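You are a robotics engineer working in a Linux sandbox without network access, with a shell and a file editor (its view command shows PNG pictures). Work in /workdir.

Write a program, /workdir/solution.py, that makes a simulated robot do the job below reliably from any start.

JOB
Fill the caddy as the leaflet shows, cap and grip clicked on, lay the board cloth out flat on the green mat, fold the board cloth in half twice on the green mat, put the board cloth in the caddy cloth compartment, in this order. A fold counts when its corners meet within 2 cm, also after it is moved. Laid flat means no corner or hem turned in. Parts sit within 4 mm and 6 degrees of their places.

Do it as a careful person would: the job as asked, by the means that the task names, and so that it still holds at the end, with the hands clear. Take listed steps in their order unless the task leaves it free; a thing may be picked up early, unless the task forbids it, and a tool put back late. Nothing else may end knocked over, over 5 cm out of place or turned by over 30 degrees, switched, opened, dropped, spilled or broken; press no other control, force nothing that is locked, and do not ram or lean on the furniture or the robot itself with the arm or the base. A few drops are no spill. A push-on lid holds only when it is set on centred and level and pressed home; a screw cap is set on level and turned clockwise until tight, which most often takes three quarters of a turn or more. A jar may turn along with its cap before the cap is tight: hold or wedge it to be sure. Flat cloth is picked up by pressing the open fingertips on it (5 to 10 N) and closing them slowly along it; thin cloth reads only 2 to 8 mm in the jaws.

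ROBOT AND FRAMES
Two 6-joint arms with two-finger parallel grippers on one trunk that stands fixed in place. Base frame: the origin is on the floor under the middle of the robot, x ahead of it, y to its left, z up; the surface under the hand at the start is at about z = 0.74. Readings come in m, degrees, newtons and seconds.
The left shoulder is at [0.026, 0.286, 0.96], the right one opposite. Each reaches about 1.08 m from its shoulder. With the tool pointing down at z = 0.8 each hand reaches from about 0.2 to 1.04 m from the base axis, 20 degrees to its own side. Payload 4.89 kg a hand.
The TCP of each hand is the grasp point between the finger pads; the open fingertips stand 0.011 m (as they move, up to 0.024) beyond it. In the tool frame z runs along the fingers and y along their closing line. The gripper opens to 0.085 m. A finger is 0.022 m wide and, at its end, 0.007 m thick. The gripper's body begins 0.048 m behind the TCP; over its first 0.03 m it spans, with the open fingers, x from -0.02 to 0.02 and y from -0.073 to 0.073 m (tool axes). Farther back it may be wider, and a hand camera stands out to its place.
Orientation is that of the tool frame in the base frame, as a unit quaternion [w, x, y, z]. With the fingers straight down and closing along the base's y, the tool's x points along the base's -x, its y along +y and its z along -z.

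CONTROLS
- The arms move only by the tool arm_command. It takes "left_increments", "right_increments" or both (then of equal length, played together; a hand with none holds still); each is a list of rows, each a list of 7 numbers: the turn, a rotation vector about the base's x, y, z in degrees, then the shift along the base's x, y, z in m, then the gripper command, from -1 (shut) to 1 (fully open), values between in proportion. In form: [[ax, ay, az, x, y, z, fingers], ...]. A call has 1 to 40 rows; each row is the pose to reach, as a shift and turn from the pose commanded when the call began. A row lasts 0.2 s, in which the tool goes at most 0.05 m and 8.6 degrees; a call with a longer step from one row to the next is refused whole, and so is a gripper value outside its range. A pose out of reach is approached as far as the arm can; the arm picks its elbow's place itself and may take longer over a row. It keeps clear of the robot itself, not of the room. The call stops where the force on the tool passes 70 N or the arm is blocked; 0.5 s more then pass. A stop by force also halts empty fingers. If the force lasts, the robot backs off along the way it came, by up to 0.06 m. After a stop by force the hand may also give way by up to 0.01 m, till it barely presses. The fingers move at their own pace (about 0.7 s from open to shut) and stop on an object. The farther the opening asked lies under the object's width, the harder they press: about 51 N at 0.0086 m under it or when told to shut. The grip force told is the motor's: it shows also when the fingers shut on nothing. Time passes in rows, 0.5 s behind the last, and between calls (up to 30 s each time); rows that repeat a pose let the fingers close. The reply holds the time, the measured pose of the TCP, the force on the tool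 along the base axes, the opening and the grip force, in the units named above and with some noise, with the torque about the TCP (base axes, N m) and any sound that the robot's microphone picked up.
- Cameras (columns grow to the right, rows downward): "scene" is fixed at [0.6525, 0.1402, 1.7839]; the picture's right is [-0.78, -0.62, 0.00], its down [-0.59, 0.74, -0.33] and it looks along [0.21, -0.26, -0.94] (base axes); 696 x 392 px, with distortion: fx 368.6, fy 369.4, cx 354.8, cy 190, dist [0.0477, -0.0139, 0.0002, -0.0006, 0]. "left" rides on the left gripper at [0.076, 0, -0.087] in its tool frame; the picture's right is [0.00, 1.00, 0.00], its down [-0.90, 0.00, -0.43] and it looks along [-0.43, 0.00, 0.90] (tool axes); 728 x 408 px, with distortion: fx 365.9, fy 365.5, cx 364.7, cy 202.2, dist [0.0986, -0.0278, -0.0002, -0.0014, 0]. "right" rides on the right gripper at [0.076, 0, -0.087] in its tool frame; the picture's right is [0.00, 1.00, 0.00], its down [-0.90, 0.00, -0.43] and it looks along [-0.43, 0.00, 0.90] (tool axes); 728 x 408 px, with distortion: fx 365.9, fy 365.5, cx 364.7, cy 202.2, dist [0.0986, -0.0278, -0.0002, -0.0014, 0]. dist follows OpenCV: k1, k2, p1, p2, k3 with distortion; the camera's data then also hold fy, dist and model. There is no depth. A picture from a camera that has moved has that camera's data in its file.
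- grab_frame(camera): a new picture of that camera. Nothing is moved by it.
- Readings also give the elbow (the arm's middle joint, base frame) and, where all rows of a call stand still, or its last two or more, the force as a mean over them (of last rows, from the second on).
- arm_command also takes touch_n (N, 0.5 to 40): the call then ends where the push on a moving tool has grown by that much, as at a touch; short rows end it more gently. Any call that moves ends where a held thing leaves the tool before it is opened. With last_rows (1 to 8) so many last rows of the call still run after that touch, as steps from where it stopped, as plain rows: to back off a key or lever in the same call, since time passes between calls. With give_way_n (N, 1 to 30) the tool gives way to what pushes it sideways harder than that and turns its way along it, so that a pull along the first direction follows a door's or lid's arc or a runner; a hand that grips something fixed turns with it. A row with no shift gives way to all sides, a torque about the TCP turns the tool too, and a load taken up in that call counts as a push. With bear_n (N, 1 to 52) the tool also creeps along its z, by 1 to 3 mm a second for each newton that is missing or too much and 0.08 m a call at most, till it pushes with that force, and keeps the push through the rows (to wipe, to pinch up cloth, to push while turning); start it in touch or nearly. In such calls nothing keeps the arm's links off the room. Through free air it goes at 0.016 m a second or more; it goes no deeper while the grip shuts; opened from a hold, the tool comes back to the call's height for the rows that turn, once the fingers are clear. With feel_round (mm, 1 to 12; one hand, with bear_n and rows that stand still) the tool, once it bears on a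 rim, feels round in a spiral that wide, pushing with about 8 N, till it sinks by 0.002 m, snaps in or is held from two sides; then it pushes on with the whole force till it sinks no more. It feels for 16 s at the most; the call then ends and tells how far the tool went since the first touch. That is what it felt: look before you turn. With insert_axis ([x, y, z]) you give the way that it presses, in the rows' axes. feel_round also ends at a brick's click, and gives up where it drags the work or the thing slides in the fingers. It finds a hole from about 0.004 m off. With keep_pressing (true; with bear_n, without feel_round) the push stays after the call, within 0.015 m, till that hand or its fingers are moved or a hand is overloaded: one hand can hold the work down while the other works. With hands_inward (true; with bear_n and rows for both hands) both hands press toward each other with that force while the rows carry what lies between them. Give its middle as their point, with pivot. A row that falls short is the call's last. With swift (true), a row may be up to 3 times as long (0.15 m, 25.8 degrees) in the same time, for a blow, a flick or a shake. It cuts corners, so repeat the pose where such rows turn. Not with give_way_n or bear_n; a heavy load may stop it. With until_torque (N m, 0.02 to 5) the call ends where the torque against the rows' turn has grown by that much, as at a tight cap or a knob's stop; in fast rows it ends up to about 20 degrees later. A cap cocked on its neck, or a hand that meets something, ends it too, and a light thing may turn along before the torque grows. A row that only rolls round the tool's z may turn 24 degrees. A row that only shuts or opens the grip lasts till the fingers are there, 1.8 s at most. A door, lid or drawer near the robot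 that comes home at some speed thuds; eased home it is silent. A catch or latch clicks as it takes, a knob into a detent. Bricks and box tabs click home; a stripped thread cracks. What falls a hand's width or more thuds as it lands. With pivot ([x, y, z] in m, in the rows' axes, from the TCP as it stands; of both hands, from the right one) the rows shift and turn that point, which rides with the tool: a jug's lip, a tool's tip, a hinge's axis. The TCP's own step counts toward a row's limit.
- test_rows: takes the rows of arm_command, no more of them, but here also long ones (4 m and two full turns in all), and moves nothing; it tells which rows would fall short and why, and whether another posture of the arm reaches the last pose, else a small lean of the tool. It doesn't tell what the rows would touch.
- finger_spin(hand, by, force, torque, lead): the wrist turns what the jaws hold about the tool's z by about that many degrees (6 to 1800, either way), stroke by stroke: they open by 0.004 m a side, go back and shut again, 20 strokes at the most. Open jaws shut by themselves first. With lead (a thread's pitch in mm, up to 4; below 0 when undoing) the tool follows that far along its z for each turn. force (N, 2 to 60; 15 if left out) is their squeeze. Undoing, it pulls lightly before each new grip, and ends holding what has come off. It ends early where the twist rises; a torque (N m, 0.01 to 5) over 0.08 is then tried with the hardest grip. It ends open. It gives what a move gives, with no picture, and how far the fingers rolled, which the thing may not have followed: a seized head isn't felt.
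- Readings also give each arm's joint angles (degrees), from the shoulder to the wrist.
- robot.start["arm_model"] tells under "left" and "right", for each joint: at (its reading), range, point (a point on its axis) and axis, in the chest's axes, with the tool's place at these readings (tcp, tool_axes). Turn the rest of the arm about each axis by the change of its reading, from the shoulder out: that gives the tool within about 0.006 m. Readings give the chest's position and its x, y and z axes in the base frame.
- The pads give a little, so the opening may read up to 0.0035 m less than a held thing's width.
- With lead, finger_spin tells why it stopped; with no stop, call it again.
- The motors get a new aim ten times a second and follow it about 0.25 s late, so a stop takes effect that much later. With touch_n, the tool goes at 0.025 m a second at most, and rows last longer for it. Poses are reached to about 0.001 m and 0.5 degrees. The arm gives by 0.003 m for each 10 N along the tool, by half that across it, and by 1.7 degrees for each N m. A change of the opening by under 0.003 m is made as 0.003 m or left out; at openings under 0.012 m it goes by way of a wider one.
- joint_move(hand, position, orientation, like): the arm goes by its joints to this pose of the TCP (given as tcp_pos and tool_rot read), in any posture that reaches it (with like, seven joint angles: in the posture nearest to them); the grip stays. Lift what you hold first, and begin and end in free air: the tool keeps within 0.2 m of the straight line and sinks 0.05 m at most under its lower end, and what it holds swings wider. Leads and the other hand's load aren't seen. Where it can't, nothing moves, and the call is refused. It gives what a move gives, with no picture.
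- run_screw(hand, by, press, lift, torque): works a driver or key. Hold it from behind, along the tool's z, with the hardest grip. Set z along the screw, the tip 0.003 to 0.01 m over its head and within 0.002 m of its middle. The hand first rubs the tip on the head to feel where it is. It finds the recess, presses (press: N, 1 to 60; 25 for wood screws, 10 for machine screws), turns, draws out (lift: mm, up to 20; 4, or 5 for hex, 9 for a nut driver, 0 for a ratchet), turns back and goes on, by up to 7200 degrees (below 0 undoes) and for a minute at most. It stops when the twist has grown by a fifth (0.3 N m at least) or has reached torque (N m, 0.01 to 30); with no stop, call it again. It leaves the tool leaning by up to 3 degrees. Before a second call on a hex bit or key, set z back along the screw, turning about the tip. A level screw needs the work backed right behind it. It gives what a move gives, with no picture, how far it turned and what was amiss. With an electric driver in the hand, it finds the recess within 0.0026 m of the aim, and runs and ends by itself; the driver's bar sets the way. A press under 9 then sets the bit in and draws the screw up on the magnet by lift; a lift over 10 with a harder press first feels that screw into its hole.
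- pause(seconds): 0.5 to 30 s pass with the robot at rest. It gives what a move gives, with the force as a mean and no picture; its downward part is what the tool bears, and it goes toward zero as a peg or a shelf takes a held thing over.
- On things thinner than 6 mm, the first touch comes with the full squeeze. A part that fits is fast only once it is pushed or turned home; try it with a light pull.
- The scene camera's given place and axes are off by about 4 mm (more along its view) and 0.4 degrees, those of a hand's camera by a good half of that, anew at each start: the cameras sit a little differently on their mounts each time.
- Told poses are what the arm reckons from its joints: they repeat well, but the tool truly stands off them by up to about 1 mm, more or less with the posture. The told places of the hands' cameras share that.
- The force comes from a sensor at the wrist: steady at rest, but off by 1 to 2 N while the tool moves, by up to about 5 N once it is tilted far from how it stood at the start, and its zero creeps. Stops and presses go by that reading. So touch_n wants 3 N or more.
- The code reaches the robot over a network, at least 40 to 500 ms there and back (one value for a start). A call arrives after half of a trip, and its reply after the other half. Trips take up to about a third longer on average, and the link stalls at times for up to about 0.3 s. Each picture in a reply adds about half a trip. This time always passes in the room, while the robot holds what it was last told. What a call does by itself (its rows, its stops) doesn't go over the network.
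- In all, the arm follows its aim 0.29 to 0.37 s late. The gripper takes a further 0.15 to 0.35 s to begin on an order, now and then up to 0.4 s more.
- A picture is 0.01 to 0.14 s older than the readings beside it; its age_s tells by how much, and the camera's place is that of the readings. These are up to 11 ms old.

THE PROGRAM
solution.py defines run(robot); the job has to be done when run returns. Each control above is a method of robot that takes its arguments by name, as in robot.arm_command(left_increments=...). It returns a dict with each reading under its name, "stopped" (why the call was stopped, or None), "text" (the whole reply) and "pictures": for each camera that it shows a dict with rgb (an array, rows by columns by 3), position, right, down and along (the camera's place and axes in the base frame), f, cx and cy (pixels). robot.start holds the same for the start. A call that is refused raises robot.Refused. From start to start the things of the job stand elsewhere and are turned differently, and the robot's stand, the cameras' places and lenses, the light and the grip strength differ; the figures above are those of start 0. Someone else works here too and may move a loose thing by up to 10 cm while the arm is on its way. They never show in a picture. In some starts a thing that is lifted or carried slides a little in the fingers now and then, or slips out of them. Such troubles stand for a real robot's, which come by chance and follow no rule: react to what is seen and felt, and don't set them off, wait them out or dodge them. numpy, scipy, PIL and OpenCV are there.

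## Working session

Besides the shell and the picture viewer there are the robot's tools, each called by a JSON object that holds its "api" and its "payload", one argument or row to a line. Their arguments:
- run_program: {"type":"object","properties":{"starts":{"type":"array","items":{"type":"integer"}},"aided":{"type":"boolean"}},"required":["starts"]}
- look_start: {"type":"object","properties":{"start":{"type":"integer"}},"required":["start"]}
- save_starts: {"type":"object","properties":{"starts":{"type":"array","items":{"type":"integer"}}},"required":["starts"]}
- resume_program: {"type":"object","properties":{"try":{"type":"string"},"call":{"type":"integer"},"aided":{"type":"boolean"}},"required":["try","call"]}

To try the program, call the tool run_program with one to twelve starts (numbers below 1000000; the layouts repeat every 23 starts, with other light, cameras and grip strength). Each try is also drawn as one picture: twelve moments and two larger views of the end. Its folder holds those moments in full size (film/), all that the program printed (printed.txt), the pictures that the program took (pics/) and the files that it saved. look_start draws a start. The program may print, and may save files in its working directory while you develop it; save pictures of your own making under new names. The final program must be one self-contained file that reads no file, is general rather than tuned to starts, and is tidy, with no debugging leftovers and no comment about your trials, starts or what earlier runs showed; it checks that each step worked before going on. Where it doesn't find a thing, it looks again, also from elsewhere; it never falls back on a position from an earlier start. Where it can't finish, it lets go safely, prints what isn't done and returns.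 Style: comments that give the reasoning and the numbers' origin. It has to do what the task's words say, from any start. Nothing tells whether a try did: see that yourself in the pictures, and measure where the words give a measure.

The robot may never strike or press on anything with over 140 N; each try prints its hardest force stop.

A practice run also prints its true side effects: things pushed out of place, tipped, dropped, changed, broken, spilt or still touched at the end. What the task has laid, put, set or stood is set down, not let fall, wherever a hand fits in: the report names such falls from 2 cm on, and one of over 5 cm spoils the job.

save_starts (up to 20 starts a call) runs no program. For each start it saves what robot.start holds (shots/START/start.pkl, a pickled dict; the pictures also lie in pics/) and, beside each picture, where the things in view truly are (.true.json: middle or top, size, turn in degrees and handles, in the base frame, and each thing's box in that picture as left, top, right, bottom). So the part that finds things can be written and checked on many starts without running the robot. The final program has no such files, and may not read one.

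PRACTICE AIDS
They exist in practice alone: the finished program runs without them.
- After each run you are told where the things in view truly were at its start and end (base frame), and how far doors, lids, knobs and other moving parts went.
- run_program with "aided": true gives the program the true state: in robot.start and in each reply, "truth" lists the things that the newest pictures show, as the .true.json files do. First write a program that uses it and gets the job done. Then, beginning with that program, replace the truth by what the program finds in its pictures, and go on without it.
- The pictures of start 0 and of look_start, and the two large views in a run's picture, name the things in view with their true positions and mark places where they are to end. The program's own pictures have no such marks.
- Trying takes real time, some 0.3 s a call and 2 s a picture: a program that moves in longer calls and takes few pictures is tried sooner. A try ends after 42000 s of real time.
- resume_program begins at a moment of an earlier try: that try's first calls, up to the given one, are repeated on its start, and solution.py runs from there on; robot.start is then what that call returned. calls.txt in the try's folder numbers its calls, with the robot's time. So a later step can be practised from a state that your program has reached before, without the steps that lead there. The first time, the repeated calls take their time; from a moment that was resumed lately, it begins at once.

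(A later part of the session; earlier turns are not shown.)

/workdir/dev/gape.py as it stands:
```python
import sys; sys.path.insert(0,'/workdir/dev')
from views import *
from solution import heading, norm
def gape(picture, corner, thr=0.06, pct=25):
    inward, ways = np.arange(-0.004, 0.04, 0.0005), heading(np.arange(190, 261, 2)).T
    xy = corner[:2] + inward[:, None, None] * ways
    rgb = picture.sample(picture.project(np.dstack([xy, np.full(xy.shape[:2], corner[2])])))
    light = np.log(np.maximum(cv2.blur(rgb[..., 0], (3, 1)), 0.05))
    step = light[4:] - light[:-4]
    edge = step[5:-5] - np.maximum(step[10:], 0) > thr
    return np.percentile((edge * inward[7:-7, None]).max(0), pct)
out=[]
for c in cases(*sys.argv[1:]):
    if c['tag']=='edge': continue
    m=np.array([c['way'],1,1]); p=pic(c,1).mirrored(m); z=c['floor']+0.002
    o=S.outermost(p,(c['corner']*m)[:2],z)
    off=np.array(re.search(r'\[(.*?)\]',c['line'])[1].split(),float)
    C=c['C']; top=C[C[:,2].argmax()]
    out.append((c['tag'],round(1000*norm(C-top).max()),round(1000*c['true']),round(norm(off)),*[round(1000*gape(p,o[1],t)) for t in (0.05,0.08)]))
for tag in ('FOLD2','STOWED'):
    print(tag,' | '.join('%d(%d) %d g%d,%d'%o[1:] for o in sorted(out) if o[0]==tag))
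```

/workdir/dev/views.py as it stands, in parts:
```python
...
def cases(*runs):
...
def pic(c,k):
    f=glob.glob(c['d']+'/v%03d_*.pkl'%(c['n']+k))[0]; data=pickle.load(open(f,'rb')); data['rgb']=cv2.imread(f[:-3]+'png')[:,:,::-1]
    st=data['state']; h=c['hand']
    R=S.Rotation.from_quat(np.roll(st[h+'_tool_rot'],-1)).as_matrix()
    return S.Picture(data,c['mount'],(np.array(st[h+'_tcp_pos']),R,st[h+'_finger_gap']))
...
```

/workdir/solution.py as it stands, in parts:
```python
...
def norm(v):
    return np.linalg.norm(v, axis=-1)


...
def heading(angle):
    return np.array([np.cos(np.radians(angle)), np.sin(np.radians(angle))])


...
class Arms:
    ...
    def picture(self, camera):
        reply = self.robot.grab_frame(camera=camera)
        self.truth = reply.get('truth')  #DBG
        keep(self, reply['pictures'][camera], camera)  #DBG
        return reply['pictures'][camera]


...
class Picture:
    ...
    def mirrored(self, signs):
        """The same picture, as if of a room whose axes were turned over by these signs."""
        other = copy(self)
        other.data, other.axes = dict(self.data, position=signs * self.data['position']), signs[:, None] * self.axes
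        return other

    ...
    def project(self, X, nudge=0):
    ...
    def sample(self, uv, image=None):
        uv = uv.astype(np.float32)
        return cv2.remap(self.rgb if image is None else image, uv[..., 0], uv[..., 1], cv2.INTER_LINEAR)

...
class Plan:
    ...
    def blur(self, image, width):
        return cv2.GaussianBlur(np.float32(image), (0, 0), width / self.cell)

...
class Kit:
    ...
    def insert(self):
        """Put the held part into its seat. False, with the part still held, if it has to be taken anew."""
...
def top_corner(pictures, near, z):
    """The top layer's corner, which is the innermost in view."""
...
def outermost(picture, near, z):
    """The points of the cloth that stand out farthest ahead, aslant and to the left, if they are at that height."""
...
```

```bash
cd /workdir && sed -n 312,488p src/f_cloth.py
```

```text
            ends = sorted([(stretch, 1), (stretch[::-1], -1)], key=lambda end: -end[0][0, 1])
            grips = {hand: self.hem_grip(hand, *end) for hand, end in zip(HANDS, ends)}
            dbg('hem %.1f' % odd, [e[0][0].round(3).tolist() for e in ends], [g is not None for g in grips.values()])  #DBG
            # One behind the other, the hands would be in each other's way.
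            if None not in grips.values() and grips[LEFT][0][1] - grips[RIGHT][0][1] > 0.07:
                return grips

    def stretch(self):
        """Draw the hands apart until the held edge is taut; returns a width that is just slack."""
        arms = self.arms

        def pull():
            return (arms.force(RIGHT)[1] - arms.force(LEFT)[1]) / 2

        slack = pull()
        for _ in range(30):
            width = self.fingertips(LEFT)[1] - self.fingertips(RIGHT)[1]
            if pull() - slack > 3.5 or width > 0.38:
                break
            self.carry({hand: (arms.pos(hand) - [0, SIDE[hand] * 0.004, 0], None) for hand in HANDS}, hold=2)
        dbg('  stretched', width, pull() - slack, [arms.opening(h) for h in HANDS])  #DBG
        return width - 0.006

    def hang_and_lay(self, grips):
        """Lift the cloth with both hands, stretch it, and lay it toward the robot.

        Dragged on, it unrolls what is tucked under at its far end. A held hem is let go beyond
        the table's edge, where it falls open.
        """
        arms = self.arms
        self.touch(grips, BITE, over=0.035)
        self.pinch(HANDS)
        width = norm(self.fingertips(LEFT) - self.fingertips(RIGHT))
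        self.carry({hand: (arms.pos(hand) + 0.06 * UP, None) for hand in HANDS}, step=0.015, hold=1)
        self.carry(Pair.abreast(width - 0.015, 90, 15).poses(0.8, max(self.y, 0.06), 1.07, 15), step=0.03, hold=3)
        width = self.stretch()
        pair, y = Pair.abreast(width, 90, 15), max(self.y, width / 2 - 0.11)    # the right hand keeps off the caddy
        self.truth('hanging', 'scene')  #DBG
        self.carry(pair.ways([(0.98, y, 1.05, 45)]), step=0.03, hold=3, ease=True)
        self.carry(pair.ways([(0.93, y, 0.98, 45), (0.82, y, 0.86, 45), (0.67, y, 0.775, 40)]), step=0.025, hold=1)
        # Only a sheet that lies open, or did so before, has weight enough on the table to stay there.
        plan = Plan([0.7, y - 0.25], [1.05, y + 0.25], 0.003)
        area = plan.votes([self.eyes.snap('scene')], 'orange', MAT_Z).sum() * plan.cell ** 2
        dbg('  lying %.4f' % area)  #DBG
        if area > 0.055 or (self.seen.area > 0.062 and 0.22 < width < 0.28):
            self.carry(pair.ways([(TABLE_EDGE - 0.04, y, 0.75, 45)]), step=0.025, hold=1)
        self.let_go(0.03, self.along_fingers())

    def draw_onto_mat(self, force):
        """Press lightly on its far corners, and draw it along until the near hem is on the mat.

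        Leaning fingers press with their rear edge, which takes the cloth along; flat tips slide on it.
        Then they glide on over the corners' tips, which may have curled up.
        """
        arms, seen, spots, shifts = self.arms, self.seen, {}, {}
        depth, width = 0.011, 0.02
        for hand, corner in ((LEFT, FAR_LEFT), (RIGHT, FAR_RIGHT)):
            start = seen.inside(corner, depth, width)
            end = np.array([0.964 - depth, self.y - SIDE[hand] * (seen.sides[2] / 2 + 0.001 - width)])
            R = self.orientation(hand, [start, end + [FINGER + depth - 0.004, 0]], SIDE[hand] * np.array([15, 0]), range(30, 46, 3), 0)
            spots[hand], shifts[hand] = (start + [FINGER, 0], R), at(end - start, 0)
        self.touch(spots, 0)
        arms.go({hand: [(arms.pos(hand) + share * shifts[hand], None) for share in (0, 0, 1)] for hand in HANDS},
                step=0.008, hold=2, **self.pressing(force))
        self.truth('drawn', 'scene')  #DBG
        arms.go({hand: [(arms.pos(hand) + [out * (depth - 0.006), -SIDE[hand] * out * (width - 0.006), up], None)
                        for out, up in ((0, 0.0045), (0, 0.0045), (1, 0.0045), (1, 0))] for hand in HANDS}, step=0.006, hold=2)
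        self.rise(*HANDS)

    def iron(self, corner):
        """Flatten a kinked corner: drawn inward, a tip that is bent down unrolls; then it is pressed."""
        arms, quad = self.arms, self.seen.quad
        hand, other = (LEFT, RIGHT) if corner in (NEAR_LEFT, FAR_LEFT) else (RIGHT, LEFT)
        out = unit(quad[corner] - quad.mean(0))
        xy = quad[corner] - 0.024 * out + [FINGER, 0]
        self.park(other)
        self.touch({hand: (xy, self.orientation(hand, [xy + 0.015 * out], [0], range(30, 46, 3), 0))}, 0, over=0.025)
        arms.move(hand, *[(arms.pos(hand) + at(by * out, up), None) for by, up in (
            (-0.008, 0), (-0.008, 0.004), (-0.008, 0.004), (0.006, 0.004), (0.006, 0), (0.006, 0), (0.013, 0))], step=0.004, hold=2)
        self.rise(hand)

    def on_mat(self):
        return self.eyes.on_mat(np.c_[self.seen.quad, np.full(4, MAT_Z)], 0).all()

    def spread(self):
        self.look(self.whereabouts() if self.seen is None else [0.78, self.y], 0.45)
        lays, force, ironed = 0, 3, False
        for k in itertools.count():
            seen, target = self.seen, np.array([0.78, self.y])
            whole, sharp = abs(seen.sides - CLOTH) < 0.009, seen.missing < np.interp(k, [6, 14], [0.007, 0.0095])
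            # The near corners will be hidden by the first fold, which turns a kinked one in.
            sharp[:2] = seen.missing[:2] < (np.interp(k, [20, 40], [0.0065, 0.0095]) if ironed else 0.0042)
            lies_open = whole.all() and self.on_mat()
            if self.arms.last['time'] > PATIENCE:
                raise Trouble('no attempt has come out neat')
            if lies_open and sharp.all():
                return
            try:
                if lies_open and not ironed and seen.missing.max() < 0.013:
                    ironed = True
                    dbg('IRON', np.flatnonzero(~sharp))  #DBG
                    for corner in np.flatnonzero(~sharp):
                        self.iron(corner)
                elif whole[2] and sharp[2:].all() and seen.quad[2:, 0].max() < 0.87 and seen.area > 0.055:
                    dbg('DRAW')  #DBG
                    force, ironed = min(force + 2, 9), False    # the fingers may have slid on it the time before
                    self.draw_onto_mat(force)
                elif grips := lays < 5 and (self.hem_grips() or self.end_grips()):
                    lays += 1 if seen.area > 0.06 else 0.5
                    dbg('HANG', norm(grips[LEFT][0] - grips[RIGHT][0]))  #DBG
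                    self.hang_and_lay(grips)
                elif not self.tried and seen.middle[1] > self.y:
                    target = seen.middle
                    target = self.open_out()
                else:
                    lays, target = 0, seen.middle
                    target = self.shake_out()
            except Spoilt:
                dbg('spoilt')  #DBG
                self.settle()
            self.look(target, 0.52)

    # ---- folding

    def lay(self, pair, y, length, end, spin):
        """Lay what hangs double from the hands onto the mat, toward the robot.

        Its corners flare by up to 50 mm, and those that point ahead would be turned under.
        So they first brush a long way over the mat, until they all trail.
        """
        touch = MAT_Z + length
        self.carry(pair.poses(0.97, y, touch + 0.03, 45, spin), step=0.02, hold=3, ease=True)
        self.truth('turned' if spin else 'hung', 'scene')  #DBG
        self.carry(pair.ways([(x, y, z, 45, spin) for x, z in [
            (0.97, touch - 0.005), (0.94, touch - 0.017), (end + 0.11, touch - 0.034), (end + 0.07, touch - 0.06),
            (end + 0.03, 0.777), (end, 0.76 if spin else 0.753)]]), step=0.015, hold=1)
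        self.truth('laid' if spin else 'laid1', 'scene')  #DBG

    def fold_once(self):
        """Lift it by both ends of its middle line, so that it hangs double, and lay it down."""
        quad, y = self.seen.quad, self.y
        ends = {LEFT: quad[[NEAR_LEFT, FAR_LEFT]].mean(0), RIGHT: quad[[NEAR_RIGHT, FAR_RIGHT]].mean(0)}
        across = unit(ends[LEFT] - ends[RIGHT])
        spots = {hand: ends[hand] + SIDE[hand] * 0.02 * across for hand in HANDS}
        lean = next(lean for lean in range(10, 40, 2) if in_reach(RIGHT, *tips(at(spots[RIGHT], 0.9), tool(90, lean))))
        self.touch({hand: (spots[hand], tool(bearing(SIDE[hand] * across), lean)) for hand in HANDS}, BITE)
        self.pinch(HANDS)
        pair = Pair.abreast(norm(self.fingertips(LEFT) - self.fingertips(RIGHT)), 90, lean)
        self.carry(pair.ways([(quad[:, 0].mean() + 0.02, y, 0.85), (0.87, y, 0.9)]), step=0.02)
        self.lay(pair, y, 0.14, 0.7, 0)
        self.let_go(0.025, self.along_fingers())
        self.look([0.77, y], 0.42)
        dbg('FOLD1', np.round(self.truth('fold1') or [], 3)[:2])  #DBG
        whole = abs(self.seen.sides - [CLOTH, 0.148] * 2) - self.leeway < [0.012, 0.007] * 2
        if not (whole.all() and self.seen.missing[2:].max() < 0.008 + self.leeway and self.on_mat()):
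            raise Spoilt

    def bare_lower_hem(self, hem, out, R):
        """Push the upper layer back by a few millimetres. Returns where the lower one ends, and how much of it shows."""
        arms = self.arms
        for push in (0.008, 0.01, 0.012, 0.015, 0.018, 0.022, None):   # it springs back by about half
            arms.move(LEFT, (arms.pos(LEFT) + 0.012 * UP, None), tips(at(hem + 0.003 * out, MAT_Z + 0.013), R, BITE), hold=2)
            hem, strip = bared_strip(self.eyes.snap(LEFT), hem, out)
            dbg('  strip', hem, strip, loud=LAB); self.truth('bared')  #DBG
            if 0.0038 < strip < 0.012:
                return hem, strip
            if push is None or strip >= 0.012:
                raise Spoilt
            self.touch({LEFT: (hem - (strip + 0.014 - FINGER) * out, R)}, BITE, distance=0.025)
            arms.shift(LEFT, at((strip - push) * out, 0), step=0.003, hold=1, **self.pressing(5))

    def pinch_hems(self, hem, out):
        """Fingers that press on two layers pinch only the upper one; a ridge in the lower one raises both."""
        arms, R = self.arms, tool(bearing(-out), -3)
        arms.gap[LEFT] = BITE
        arms.travel(LEFT, hovering(hem, R, BITE))
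        hem, strip = self.bare_lower_hem(hem, out, R)
```

```bash
cd /workdir && cat src/a_base.py && cat dev/build.sh && cat dev/ed.py && cat src/t_lab.py src/t_x.py
```

```text
"""Fill the board-care caddy, then spread, fold and stow the board cloth.

Lengths are in metres, angles in degrees, forces in newtons, all in the base frame.
A pose is a pair (position, rotation matrix).
"""
import itertools
import re
from collections import namedtuple
from contextlib import suppress
from copy import copy

import cv2
import numpy as np
from scipy.optimize import linear_sum_assignment
from scipy.spatial.transform import Rotation
np.set_printoptions(precision=4, suppress=True, linewidth=170)  #DBG

LEFT, RIGHT = HANDS = ('left', 'right')
SIDE = {LEFT: -1, RIGHT: 1}
TABLE = 0.74
UP, DOWN = np.array([0., 0., 1.]), [0, 0, -1]


class Trouble(Exception):
    """A step that did not work, even after it was tried again."""


# ---------------------------------------------------------------- geometry

def unit(v):
    v = np.asarray(v, float)
    return v / np.maximum(np.linalg.norm(v, axis=-1, keepdims=True), 1e-12)


def norm(v):
    return np.linalg.norm(v, axis=-1)


def turn(vector):
    return Rotation.from_rotvec(vector, degrees=True).as_matrix()


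def turn_of(R):
    return Rotation.from_matrix(R).as_rotvec(degrees=True)


def rx(angle):
    return turn(np.multiply.outer(angle, [1., 0., 0.]))


def ry(angle):
    return turn(np.multiply.outer(angle, [0., 1., 0.]))


def rz(angle):
    return turn(np.multiply.outer(angle, UP))


def at(xy, z):
    return np.array([xy[0], xy[1], z], float)


def bearing(v):
    return np.degrees(np.arctan2(v[1], v[0]))


def heading(angle):
    return np.array([np.cos(np.radians(angle)), np.sin(np.radians(angle))])


def wrap(angle, period=360):
    return (angle + period / 2) % period - period / 2


def grid(*axes):
    """Every combination of the given values, one to a row."""
    return np.stack(np.meshgrid(*axes, indexing='ij'), -1).reshape(-1, len(axes)).astype(float)


def between(a, b, share):
    """The pose that lies this share of the way from one to the other."""
    return a[0] + share * (b[0] - a[0]), turn(share * turn_of(b[1] @ a[1].T)) @ a[1]


def tool(spin=0., lean=0., roll=0.):
    """Fingers down, leaning toward the bearing `spin`, with the camera on the side behind."""
    return rz(spin) @ ry(-np.asarray(lean)) @ rx(roll) @ np.diag([-1., 1., -1.])


# ---------------------------------------------------------------- the arms' shape

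# From robot.start["arm_model"]: the first joints stand here, upper arm and forearm span 0.817,
# the wrist is set off by 0.134 and 0.1, and the TCP lies 0.242 beyond it.
BASE = {LEFT: np.array([0.06, 0.42, 0.96]), RIGHT: np.array([0.06, -0.42, 0.96])}
MAX_STRETCH, MAX_ROLL = 0.806, 172
CAMERA, SIGHT = np.array([0.076, 0., -0.087]), unit([-0.43, 0., 0.90])
OPEN, FINGER = 0.085, 0.011     # the widest opening, and half a finger's width


def wrist(hand, p, z):
    """The wrist's centre, the normal of the arm's plane and the middle wrist joint's axis."""
    centre = p - 0.242 * z
    d = centre - BASE[hand]
    offset = np.arcsin(np.minimum(0.134 / np.hypot(d[..., 0], d[..., 1]), 1))
    swing = np.arctan2(d[..., 1], d[..., 0]) - SIDE[hand] * offset
    normal = np.stack([-np.sin(swing), np.cos(swing), 0 * swing], -1)
    return centre, normal, unit(np.cross(z, normal))


def posture(hand, p, R):
    """How far the arm is stretched, and how far its last joint is rolled."""
    z, x = R[..., 2], R[..., 0]
    centre, normal, axis = wrist(hand, p, z)
    stretch = norm(centre - 0.1 * axis - SIDE[hand] * 0.134 * normal - BASE[hand])
    return stretch, np.degrees(np.arctan2((np.cross(axis, x) * z).sum(-1), -(axis * x).sum(-1)))


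def in_reach(hand, p, R):
    stretch, roll = posture(hand, p, R)
    return (stretch < MAX_STRETCH) & (abs(roll) < MAX_ROLL)


def rolled(hand, p, z, roll):
    """The orientation that has its fingers along z and the last joint at that roll."""
    x = turn(-z * roll) @ -wrist(hand, p, z)[2]
    return np.stack([x, np.cross(z, x), z], -1)


def tip(gap):
    """How far the fingertips stand beyond the TCP: they swing on 57 mm links, 11 to 24.5 mm."""
    return -0.0323 + np.sqrt(0.057 ** 2 - (gap / 2 - 0.005) ** 2)


def clearance(hand, p, R, gap, balls):
    """For each pose, the least room between the hand or forearm and the balls (x, y, z, radius)."""
    if not len(balls):
        return np.ones(len(p))
    X = balls[:, :3].astype(np.float32)
    q = ((X - p[:, None]) @ R).astype(np.float32)
    q[..., 1] = abs(q[..., 1])

    def box(low, high):
        return norm(np.maximum(np.maximum(np.float32(low) - q, q - np.float32(high)), 0))

    def link(a, b):
        d, e = X - a[:, None], (b - a)[:, None]
        share = np.clip((d * e).sum(-1) / (e * e).sum(-1), 0, 1)
        return norm(d - share[..., None] * e) - 0.045

    centre, normal, axis = wrist(hand, p, R[..., 2])
    bend = centre - 0.1 * axis
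    forearm = bend - SIDE[hand] * 0.134 * normal
    barrel = np.hypot(np.maximum(norm(q[..., :2]) - 0.039, 0),
                      np.maximum(abs(q[..., 2] + 0.18) - 0.105, 0))
    room = np.min([box([-0.011, gap / 2, -0.03], [0.011, gap / 2 + 0.012, tip(gap)]),  # fingers
                   box([-0.02, 0, -0.08], [0.02, gap / 2 + 0.03, -0.03]),              # knuckles
                   box([0.03, 0, -0.125], [0.10, 0.022, -0.07]),                       # camera
                   box([-0.056, 0, -0.128], [0, 0.018, -0.084]),                       # plug box
                   barrel, link(centre + 0.02 * axis, bend), link(bend, forearm),
                   link(forearm, forearm + 0.2 * unit(BASE[hand] - forearm))], 0)
    return (room - balls[:, 3]).min(1)


def lowest(p, R, gap):
    """The height of the hand's lowest point."""
    corners = np.vstack([grid([-0.011, 0.011], [-gap / 2 - 0.007, gap / 2 + 0.007], [tip(gap)]),
                         grid([-0.02, 0.02], [-gap / 2 - 0.03, gap / 2 + 0.03], [-0.03]),
                         grid([-0.056, 0.10], [-0.022, 0.022], [-0.075]),
                         grid([-0.04, 0.04], [-0.04, 0.04], [-0.08, -0.28])])
    return p[..., 2] + (R[..., 2, :] @ corners.T).min(-1)


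# ---------------------------------------------------------------- moving

class Arms:
    """Moves to poses in the base frame, on top of the robot's rows of increments."""

    def __init__(self, robot):
        self.robot, self.last = robot, robot.start
        self.gap = {hand: OPEN for hand in HANDS}   # the openings asked for
        self.heard = ''
        self.rest = {}      # the rows that a stop has left over

    def pos(self, hand):
        return np.array(self.last[hand + '_tcp_pos'])

    def rot(self, hand):
        return Rotation.from_quat(np.roll(self.last[hand + '_tool_rot'], -1)).as_matrix()

    def pose(self, hand):
        return self.pos(hand), self.rot(hand)

    def opening(self, hand):
        return self.last[hand + '_finger_gap']

    def force(self, hand):
        return np.array(self.last.get(hand + '_mean force', self.last[hand + '_force']))

    def torque(self, hand):
        return np.array(self.last[hand + '_wrist_torque'])

    def send(self, paths, gaps=None, **options):
        """Play one pose to a row for each hand. True if every row was reached."""
        gaps, done = gaps or {}, 0
        count = len(next(iter(paths.values())))
        finished = True
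        while done < count and finished:
            rows = {}
            for hand, path in paths.items():
                p0, R0 = self.pose(hand)
                rows[hand] = []
                for k in range(done, min(done + 40, count)):
                    swing = turn_of(path[k][1] @ R0.T)
                    if norm(swing) > 165:   # a rotation vector would jump at half a turn
                        break
                    gap = gaps[hand][k] if hand in gaps else self.gap[hand]
                    rows[hand].append([*map(float, swing), *map(float, path[k][0] - p0),
                                       float(np.clip(2 * gap / OPEN - 1, -1, 1))])
            size = min(map(len, rows.values()))
            self.last = self.robot.arm_command(
                **{hand + '_increments': rows[hand][:size] for hand in rows}, **options)
            stop = re.search(r'row (\d+)', self.last['stopped'] or '')
            done += int(stop[1]) - 1 if stop else size
            self.heard += ''.join(line for line in self.last['text'].splitlines() if 'heard' in line)
            finished = not self.last['stopped'] and 'out of reach' not in self.last['text']
            self.tell(options)  #DBG
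        self.gap.update({hand: gaps[hand][-1] for hand in gaps})
        self.rest = {hand: path[done:] for hand, path in paths.items()}
        return finished

    def tell(self, options):  #DBG
        for l in self.last['text'].split('\n'):  #DBG
            if 'force on the tool changed' in l or ('touch_n' in options and 'touch' in l and 'sound' not in l): continue  #DBG
            if any(w in l for w in ('reach', 'sound', 'heard', 'stopped', 'click', 'went', 'left the', 'meet')): dbg('   !', self.last['time'], l[:230])  #DBG

    def go(self, ways, step=0.045, hold=0, ease=False, **options):
        """Move each hand through its poses in straight lines, `step` to a row.

        The last joint's roll is blended, so that it never winds past its end. `hold` rows of
        standing still follow. An orientation of None keeps the one before.
        """
        ways = {hand: [way] if isinstance(way, tuple) else way for hand, way in ways.items()}
        paths = {hand: [] for hand in ways}
        now = {hand: self.pose(hand) for hand in ways}
        for leg in zip(*ways.values()):
            goal = {hand: (np.array(p, float), now[hand][1] if R is None else R)
                    for hand, (p, R) in zip(ways, leg)}
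            rolls = {hand: (posture(hand, *now[hand])[1], posture(hand, *goal[hand])[1])
                     for hand in ways}
            count = 1
            for hand in ways:
                length = norm(goal[hand][0] - now[hand][0])
                swing = np.degrees(np.arccos(min(1, now[hand][1][:, 2] @ goal[hand][1][:, 2])))
                # A row may turn by 8.6 degrees; the arm's own swing adds to the roll.
                count = max(count, length / step,
                            (abs(rolls[hand][1] - rolls[hand][0]) + swing) / 7.5 + 15 * length)
            count = int(np.ceil(count * (1.5 if ease else 1)))
            before = now
            for t in np.arange(1, count + 1) / count:
                t, row = t * t * (3 - 2 * t) if ease else t, {}
                for hand in ways:
                    (p0, R0), (p1, R1), (roll0, roll1) = now[hand], goal[hand], rolls[hand]
                    p, z = p0 + t * (p1 - p0), unit(R0[:, 2] + t * (R1[:, 2] - R0[:, 2]))
                    row[hand] = p, rolled(hand, p, z, roll0 + t * (roll1 - roll0))
                # With the wrist nearly straight, the hand can turn faster still.
                parts = 1 + max(norm(turn_of(row[hand][1] @ before[hand][1].T)) for hand in ways) // 8.2
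                for hand in ways:
                    paths[hand] += [between(before[hand], row[hand], k / parts) for k in np.arange(parts) + 1]
                before = row
            now = goal
        return self.send({hand: path + path[-1:] * hold for hand, path in paths.items()}, **options)

    def move(self, hand, *poses, **options):
        return self.go({hand: list(poses)}, **options)

    def travel(self, hand, *poses):
        """Move through free air, and come to rest."""
        if not self.move(hand, *poses, hold=1) and self.last['stopped']:
            raise Trouble(f'the {hand} hand was stopped on its way')

    def shift(self, hand, by, **options):
        return self.move(hand, (self.pos(hand) + by, None), **options)

    def grip(self, gaps, rows=1, hold=0, **options):
        """Bring the jaws to these openings, evenly over so many rows."""
        steps = {hand: [*np.linspace(self.gap[hand], gap, rows + 1)[1:], *[gap] * hold]
                 for hand, gap in gaps.items()}
        return self.send({hand: [self.pose(hand)] * (rows + hold) for hand in gaps}, steps, **options)

    def picture(self, camera):
        reply = self.robot.grab_frame(camera=camera)
        self.truth = reply.get('truth')  #DBG
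        keep(self, reply['pictures'][camera], camera)  #DBG
        return reply['pictures'][camera]
#!/bin/bash
# build.sh files... -> solution.py
cd /workdir/src; for f in "$@"; do cat $f; echo; echo; done > ../solution.py; python3 -m py_compile ../solution.py && wc -l ../solution.py
def edit(p,*pairs):
    p='/workdir/src/'+p; s=open(p).read()
    for a,b in pairs:
        assert s.count(a)==1,(s.count(a),a)
        s=s.replace(a,b)
    open(p,'w').write(s)
def between(p,a,b,new):
    p='/workdir/src/'+p; s=open(p).read(); assert s.count(a)==1,(s.count(a),a); i=s.index(a); j=s.index(b,i)
    open(p,'w').write(s[:i]+new+s[j:])
def setup(robot, fresh):
    arms = Arms(robot); eyes = Eyes(arms); kit = Kit(arms, eyes); c = Cloth(arms, eyes, kit)
    if fresh: arms.go(PARK, hold=1)
    eyes.snap('scene'); T = {t['name']: t for t in arms.truth}
    m = T['green mat']; eyes.mat = Thing('mat', at(m.get('top', m.get('centre')), MAT_Z))
    eyes.things['caddy'] = Thing('caddy', at(T['kit caddy']['centre'], TABLE + 0.001), rz(T['kit caddy']['yaw']))
    return arms, eyes, kit, c
def corners(c, cam='scene'):
    c.truth('x', cam); return c.C[c.order] * 1000
def order_folded(c):
    c.truth('x', 'scene'); C = c.C; o = np.argsort(-C[:, 1]); a = o[:2][np.argsort(-C[o[:2], 2])]; b = o[2:][np.argsort(C[o[2:], 2])]
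    c.order = [*a, *b]
def show(D): return ' '.join('%4d%4d%4d|' % tuple(q) for q in D.round())
def loud(c):
    old = c.truth
    def truth(tag, cam=None):
        d = old(tag, cam)
        if tag not in ('look', 'x') and len(c.C): D = c.C[c.order] * 1000; print('%-8s' % tag, show(D - D.mean(0)), D.mean(0).round(), round(1000 * d[-1]))
        return d
    c.truth = truth
def hanging(robot):
    arms, eyes, kit, c = setup(robot, False); arms.gap = {LEFT: 0, RIGHT: 0}; c.order = [1, 2, 3, 0]; loud(c)
    eyes.mounts[LEFT] = np.array([0.0012, -0.0007, 0.0049, -0.0438, 0.0898, -0.2509])
    kit.see_caddy = kit.park_caddy = lambda: None
    ends = {hand: c.fingertips(hand) for hand in HANDS}
    middle, back = (ends[LEFT] + ends[RIGHT]) / 2, (ry(-45) @ rz(90)).T
    return arms, eyes, kit, c, Pair({hand: (back @ (ends[hand] - middle), back @ arms.rot(hand)) for hand in HANDS}), middle[1]
LAB, CAP = True, 1250
def run(robot):
    arms, eyes, kit, c, pair, y = hanging(robot)
    c.lay(pair, y + 0.04, 0.135, 0.69, 90)
    c.let_go(0.025, {hand: 0.04 * unit([-1, 0, 1]) for hand in HANDS})
    c.neaten([0.77, y], 'FOLD2')
    c.stow()
```

```bash
cd /workdir && time python3 dev/gape.py 125 127; sed -n 290,312p src/f_cloth.py; cat dev/views.py
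```

```text
FOLD2 6(9) 7 g3,2 | 7(8) 6 g6,4 | 7(8) 8 g9,2 | 7(9) 6 g8,2 | 7(11) 8 g10,10 | 8(10) 9 g11,7 | 8(13) 1 g8,2 | 9(9) 8 g9,8 | 9(9) 10 g10,3 | 9(10) 5 g6,6 | 9(11) 7 g10,1 | 9(11) 10 g3,3 | 9(12) 8 g8,7 | 9(14) 8 g7,2 | 10(10) 8 g10,10 | 10(11) 8 g12,2 | 10(11) 11 g10,3 | 11(11) 11 g11,2 | 11(13) 8 g12,9 | 11(15) 9 g12,3 | 12(12) 9 g10,10 | 12(12) 9 g11,10 | 12(15) 12 g15,2 | 13(13) 9 g14,13 | 13(13) 10 g16,14 | 13(13) 12 g16,15 | 13(15) 7 g13,12 | 14(14) 12 g16,16 | 14(14) 15 g23,22 | 14(15) 12 g12,1 | 14(17) 11 g15,14 | 14(17) 12 g11,3 | 16(21) 18 g19,18 | 17(17) 18 g14,14 | 17(21) 16 g5,3 | 19(19) 18 g23,22 | 19(19) 20 g20,20 | 19(32) 15 g16,15 | 20(20) 9 g14,13 | 20(20) 16 g14,14 | 20(27) 21 g3,2 | 21(21) 2 g21,21 | 21(21) 5 g22,22 | 21(21) 12 g12,11 | 22(22) 20 g19,19 | 24(24) 25 g24,3 | 25(34) 28 g4,3 | 26(26) 13 g14,14 | 27(27) 27 g3,3 | 27(41) 22 g2,1 | 27(41) 31 g16,3 | 29(29) 17 g13,2 | 33(33) 30 g24,24
STOWED 8(11) 6 g2,1 | 9(12) 1 g7,2 | 9(15) 8 g10,8 | 10(11) 2 g3,3 | 10(13) 7 g3,2 | 11(13) 2 g6,1 | 11(14) 5 g7,3 | 11(15) 0 g2,2 | 12(12) 11 g12,12 | 12(13) 11 g14,11 | 12(15) 8 g2,2 | 12(16) 4 g3,1 | 12(16) 4 g3,2 | 13(13) 2 g8,2 | 13(13) 5 g4,3 | 13(15) 11 g12,9 | 13(16) 3 g2,2 | 13(18) 9 g3,3 | 14(14) 10 g10,10 | 14(15) 10 g10,7 | 14(18) 12 g3,2 | 15(15) 10 g12,6 | 15(15) 12 g13,12 | 15(17) 3 g10,10 | 16(16) 10 g12,3 | 17(17) 12 g10,10 | 17(17) 13 g15,14 | 18(18) 8 g11,3 | 21(21) 15 g12,12 | 34(34) 8 g9,8 | 41(44) 34 g12,12
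            if None not in grips.values():
                return grips

    def hem_grip(self, hand, stretch, inward):
        """A grip near the start of this stretch of border that raises a ridge along it."""
        for k in range(18, 80, 4):
            along = unit(stretch[k + 40] - stretch[k - 8])
            across = inward * np.array([-along[1], along[0]])
            xy = stretch[k] + (0.008 + BITE / 2) * across
            # Both fingers have to be on the cloth with their whole width.
            if all(self.seen.depth(xy + side * (BITE / 2 + 0.002) * across - FINGER * along) > 0.004 for side in (-1, 1)):
                R = self.orientation(hand, [xy], bearing(along) + np.array([0, 12, -12, 24, -24]),
                                     (12, 6, 18, 0, 24, -6, -12, -18), BITE)
                return None if R is None else (xy, R)

    def hem_grips(self):
        """Grips on both ends of a hem, if one is to be seen that the hands reach."""
        if self.seen.area < 0.031:
            return None     # a heap's border is all folds
        # What hung free in the last lay is now on the far side.
        hems = [hem for hem in self.seen.hems() if hem[0] < 3.5 and hem[1][:, 0].min() > TABLE_EDGE + 0.04]
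        for odd, stretch in sorted(hems, key=lambda hem: hem[0] - 6 * hem[1][:, 0].mean()):
            ends = sorted([(stretch, 1), (stretch[::-1], -1)], key=lambda end: -end[0][0, 1])
import sys,glob,re,pickle,cv2,ast,numpy as np
sys.path.insert(0,'/workdir'); import solution as S
S.dbg=lambda *a,**k:None
def cases(*runs):
    for run in runs:
      for d in sorted(glob.glob('/workdir/runs/%s_start*'%run)):
        mounts={'left':np.zeros(6),'right':np.zeros(6)}; L=open(d+'/log.txt').read().split('\n')
        for i,l in enumerate(L):
            if l.startswith('mat '): mounts['left']=np.array(l.split('[')[-1].strip(' ]').split(),float)
            if l.startswith('calibrated'): mounts['right']=np.array(l.split('[')[-1].strip(' ]').split(),float)
            m=re.match(r'TRUE (FOLD2|edge|STOWED) (\d+) (\[\[.*\]\]) open',l)
            if m: tag,t,C=m[1],int(m[2]),np.array(ast.literal_eval(m[3]))
            if l.startswith('VIEW'):
                w=l.replace('[',' ').replace(']',' ').split()
                yield dict(d=d,id=d[-3:]+'@%d'%t,n=int(w[1]),hand=w[2],floor=float(w[3]),corner=np.array(w[4:7],float),tag=tag,C=C,mount=mounts[w[2]],way=-1 if tag=='STOWED' else 1,line=L[i+1],true=max(np.linalg.norm(a-b) for a in C for b in C))
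def pic(c,k):
    f=glob.glob(c['d']+'/v%03d_*.pkl'%(c['n']+k))[0]; data=pickle.load(open(f,'rb')); data['rgb']=cv2.imread(f[:-3]+'png')[:,:,::-1]
    st=data['state']; h=c['hand']
    R=S.Rotation.from_quat(np.roll(st[h+'_tool_rot'],-1)).as_matrix()
    return S.Picture(data,c['mount'],(np.array(st[h+'_tcp_pos']),R,st[h+'_finger_gap']))
def crop(c,k,r=45,z=3):
    p=pic(c,k); uv=p.project(c['C']); m=uv.mean(0).round().astype(int)
    im=cv2.copyMakeBorder(p.data['rgb'][:,:,::-1],r,r,r,r,0)[m[1]:m[1]+2*r,m[0]:m[0]+2*r]; im=cv2.resize(im,None,fx=z,fy=z,interpolation=cv2.INTER_CUBIC)
    t=uv[c['C'][:,2].argmax()]; cv2.circle(im,tuple(((t-m+r+.5)*z).astype(int)),2,(255,0,0),-1)
    cv2.putText(im,c['id']+' %d'%(1000*c['true']+.5),(3,14),0,0.5,(255,255,255),1); return im
if __name__=='__main__':
    rows=[np.hstack([crop(c,k) for k in (-2,-1,0,1)]) for c in cases(sys.argv[1]) if c['tag']=='FOLD2' and any(c['id'].startswith(s) for s in sys.argv[2:])]
    cv2.imwrite('/workdir/dev/a.png',np.vstack(rows))
real	0m4.111s
user	0m3.983s
sys	0m0.254s
```

```bash
cd /workdir && cat > dev/apart.py <<'EOF'
import sys; sys.path.insert(0,'/workdir/dev')
from views import *
from solution import heading, norm
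def gape(picture, corner, thr=0.08, pct=25):
    inward, ways = np.arange(-0.004, 0.04, 0.0005), heading(np.arange(190, 261, 2)).T
    xy = corner[:2] + inward[:, None, None] * ways
    rgb = picture.sample(picture.project(np.dstack([xy, np.full(xy.shape[:2], corner[2])])))
    light = np.log(np.maximum(cv2.blur(rgb[..., 0], (3, 1)), 0.05))
    step = light[4:] - light[:-4]
    edge = step[5:-5] - np.maximum(step[10:], 0) > thr
    return np.percentile((edge * inward[7:-7, None]).max(0), pct)
out=[]
for c in cases(*sys.argv[1:]):
    m=np.array([c['way'],1,1]); a,p=pic(c,0).mirrored(m),pic(c,1).mirrored(m); z=c['floor']+0.002
    near=(c['corner']*m)[:2]
    o=S.outermost(p,near,z); top=S.top_corner([a,p],near,z)
    s=np.array(re.findall(r'\[(.*?)\]',c['line'])[1].split(),float)
    out.append((c['tag'],round(1000*c['true']),round(1000*norm(o-top).max()),round(1000*gape(p,o[1])),int(s[0]),int(s[1]),int(s[2]) if len(s)>2 else -9))
pickle.dump(out,open('/workdir/dev/apart.pkl','wb'))
for tag in ('FOLD2','edge','STOWED'):
    print(tag,' | '.join('%d: t%d g%d %d,%d c%d'%o[1:] for o in sorted(out) if o[0]==tag))
EOF
time python3 dev/apart.py 125 127
```

```text
FOLD2 8: t7 g4 153,150 c-9 | 8: t9 g2 157,152 c-9 | 9: t7 g2 153,151 c-9 | 9: t7 g2 154,151 c0 | 9: t10 g3 157,152 c-1 | 9: t11 g8 154,150 c2 | 10: t6 g6 154,152 c-9 | 10: t8 g10 152,149 c1 | 10: t10 g7 154,151 c-3 | 11: t7 g1 156,154 c-1 | 11: t8 g2 156,156 c-2 | 11: t8 g3 155,147 c-3 | 11: t8 g3 155,150 c-9 | 11: t9 g10 155,150 c-3 | 11: t11 g2 157,151 c-9 | 12: t10 g7 154,149 c-9 | 12: t10 g10 153,150 c-9 | 12: t11 g10 156,150 c5 | 13: t3 g2 155,153 c-9 | 13: t8 g9 154,153 c-9 | 13: t10 g13 154,150 c6 | 13: t10 g14 153,150 c-9 | 13: t13 g15 159,153 c-9 | 14: t10 g2 156,152 c-9 | 14: t12 g16 155,159 c-9 | 14: t14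 g22 154,154 c-4 | 15: t8 g3 156,158 c-9 | 15: t8 g12 156,150 c-3 | 15: t10 g1 154,150 c-9 | 15: t11 g2 156,152 c-9 | 17: t10 g14 154,152 c2 | 17: t11 g3 154,153 c-9 | 17: t20 g14 156,150 c-1 | 19: t18 g22 157,151 c4 | 19: t20 g20 157,153 c-9 | 20: t9 g13 156,150 c-7 | 20: t17 g14 153,150 c-9 | 21: t2 g21 154,149 c-2 | 21: t5 g22 159,149 c-9 | 21: t13 g11 160,151 c4 | 21: t16 g3 156,157 c6 | 21: t19 g18 163,149 c-9 | 22: t20 g19 161,154 c-5 | 24: t25 g3 159,152 c-9 | 26: t14 g14 159,169 c5 | 27: t20 g2 162,147 c-9 | 27: t28 g3 159,145 c-9 | 29: t18 g2 160,161 c3 | 32: t17 g15 162,155 c-9 | 33: t31 g24 163,155 c5 | 34: t26 g3 163,173 c7 | 41: t26 g1 167,150 c-9 | 41: t34 g3 159,174 c7
edge 7: t4 g4 148,147 c-9 | 8: t7 g8 149,150 c-9 | 9: t9 g4 150,146 c-9 | 9: t10 g6 149,147 c-2 | 9: t11 g5 153,148 c4 | 9: t12 g10 150,148 c-2 | 10: t11 g11 150,147 c10 | 10: t12 g7 151,151 c-9 | 11: t9 g2 151,154 c-4 | 11: t10 g2 149,149 c-3 | 11: t10 g5 150,147 c-9 | 11: t10 g12 150,149 c-9 | 11: t13 g4 152,148 c0 | 13: t8 g9 152,146 c-9 | 13: t8 g14 150,153 c-9 | 13: t9 g8 151,145 c-9 | 13: t11 g8 149,148 c3 | 13: t13 g3 151,148 c-9 | 13: t19 g3 151,149 c-9 | 14: t8 g5 153,148 c-9 | 14: t9 g12 149,155 c-4 | 14: t10 g10 151,156 c-9 | 14: t14 g1 152,151 c-6 | 15: t6 g10 153,150 c-9 | 15: t13 g2 149,147 c-9 | 15: t15 g8 151,147 c-9 | 15: t15 g16 153,147 c-9 | 16: t10 g12 154,147 c-9 | 16: t11 g12 152,151 c-1 | 16: t12 g14 153,153 c-5 | 16: t14 g3 154,155 c-9 | 16: t15 g12 152,154 c-9 | 16: t16 g5 150,147 c-1 | 16: t17 g6 147,146 c-1 | 16: t20 g16 150,149 c-9 | 17: t12 g16 150,154 c-2 | 17: t16 g20 151,148 c-2 | 17: t16 g23 152,148 c-2 | 18: t10 g3 150,146 c-9 | 20: t11 g14 156,145 c-9 | 20: t19 g16 151,153 c-9 | 21: t14 g2 152,154 c-9 | 21: t18 g19 152,151 c4 | 21: t20 g22 152,146 c-2 | 22: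 t16 g3 154,156 c-9 | 22: t18 g15 149,161 c-9 | 24: t3 g8 151,149 c-9 | 25: t22 g18 157,152 c-9 | 28: t28 g8 151,157 c-9 | 31: t10 g11 156,149 c-9 | 31: t23 g13 152,163 c1 | 35: t26 g10 157,150 c-9 | 37: t18 g15 162,156 c-9 | 48: t48 g2 163,161 c-9
STOWED 11: t6 g3 153,154 c-9 | 11: t7 g1 154,151 c11 | 12: t3 g2 153,154 c-9 | 12: t11 g12 154,153 c-9 | 13: t3 g2 155,153 c-9 | 13: t4 g1 154,151 c-9 | 13: t7 g3 152,160 c-9 | 13: t10 g2 157,152 c0 | 13: t11 g11 152,155 c-9 | 14: t12 g10 157,153 c-9 | 14: t14 g3 154,153 c-9 | 15: t2 g2 154,149 c1 | 15: t9 g8 154,150 c-9 | 15: t9 g12 157,149 c8 | 15: t11 g2 159,154 c3 | 15: t11 g7 157,152 c8 | 15: t13 g6 156,154 c7 | 15: t15 g9 159,157 c6 | 16: t5 g2 155,151 c5 | 16: t6 g1 155,153 c7 | 16: t8 g2 155,152 c7 | 16: t13 g3 157,155 c-9 | 17: t4 g10 155,150 c8 | 17: t12 g14 152,151 c-9 | 17: t13 g10 157,157 c-9 | 18: t8 g3 154,151 c11 | 18: t13 g2 161,159 c-9 | 18: t13 g3 160,155 c12 | 21: t15 g12 160,155 c23 | 34: t9 g8 160,156 c2 | 44: t43 g12 164,168 c9
real	0m38.297s
user	0m37.536s
sys	0m0.892s
```

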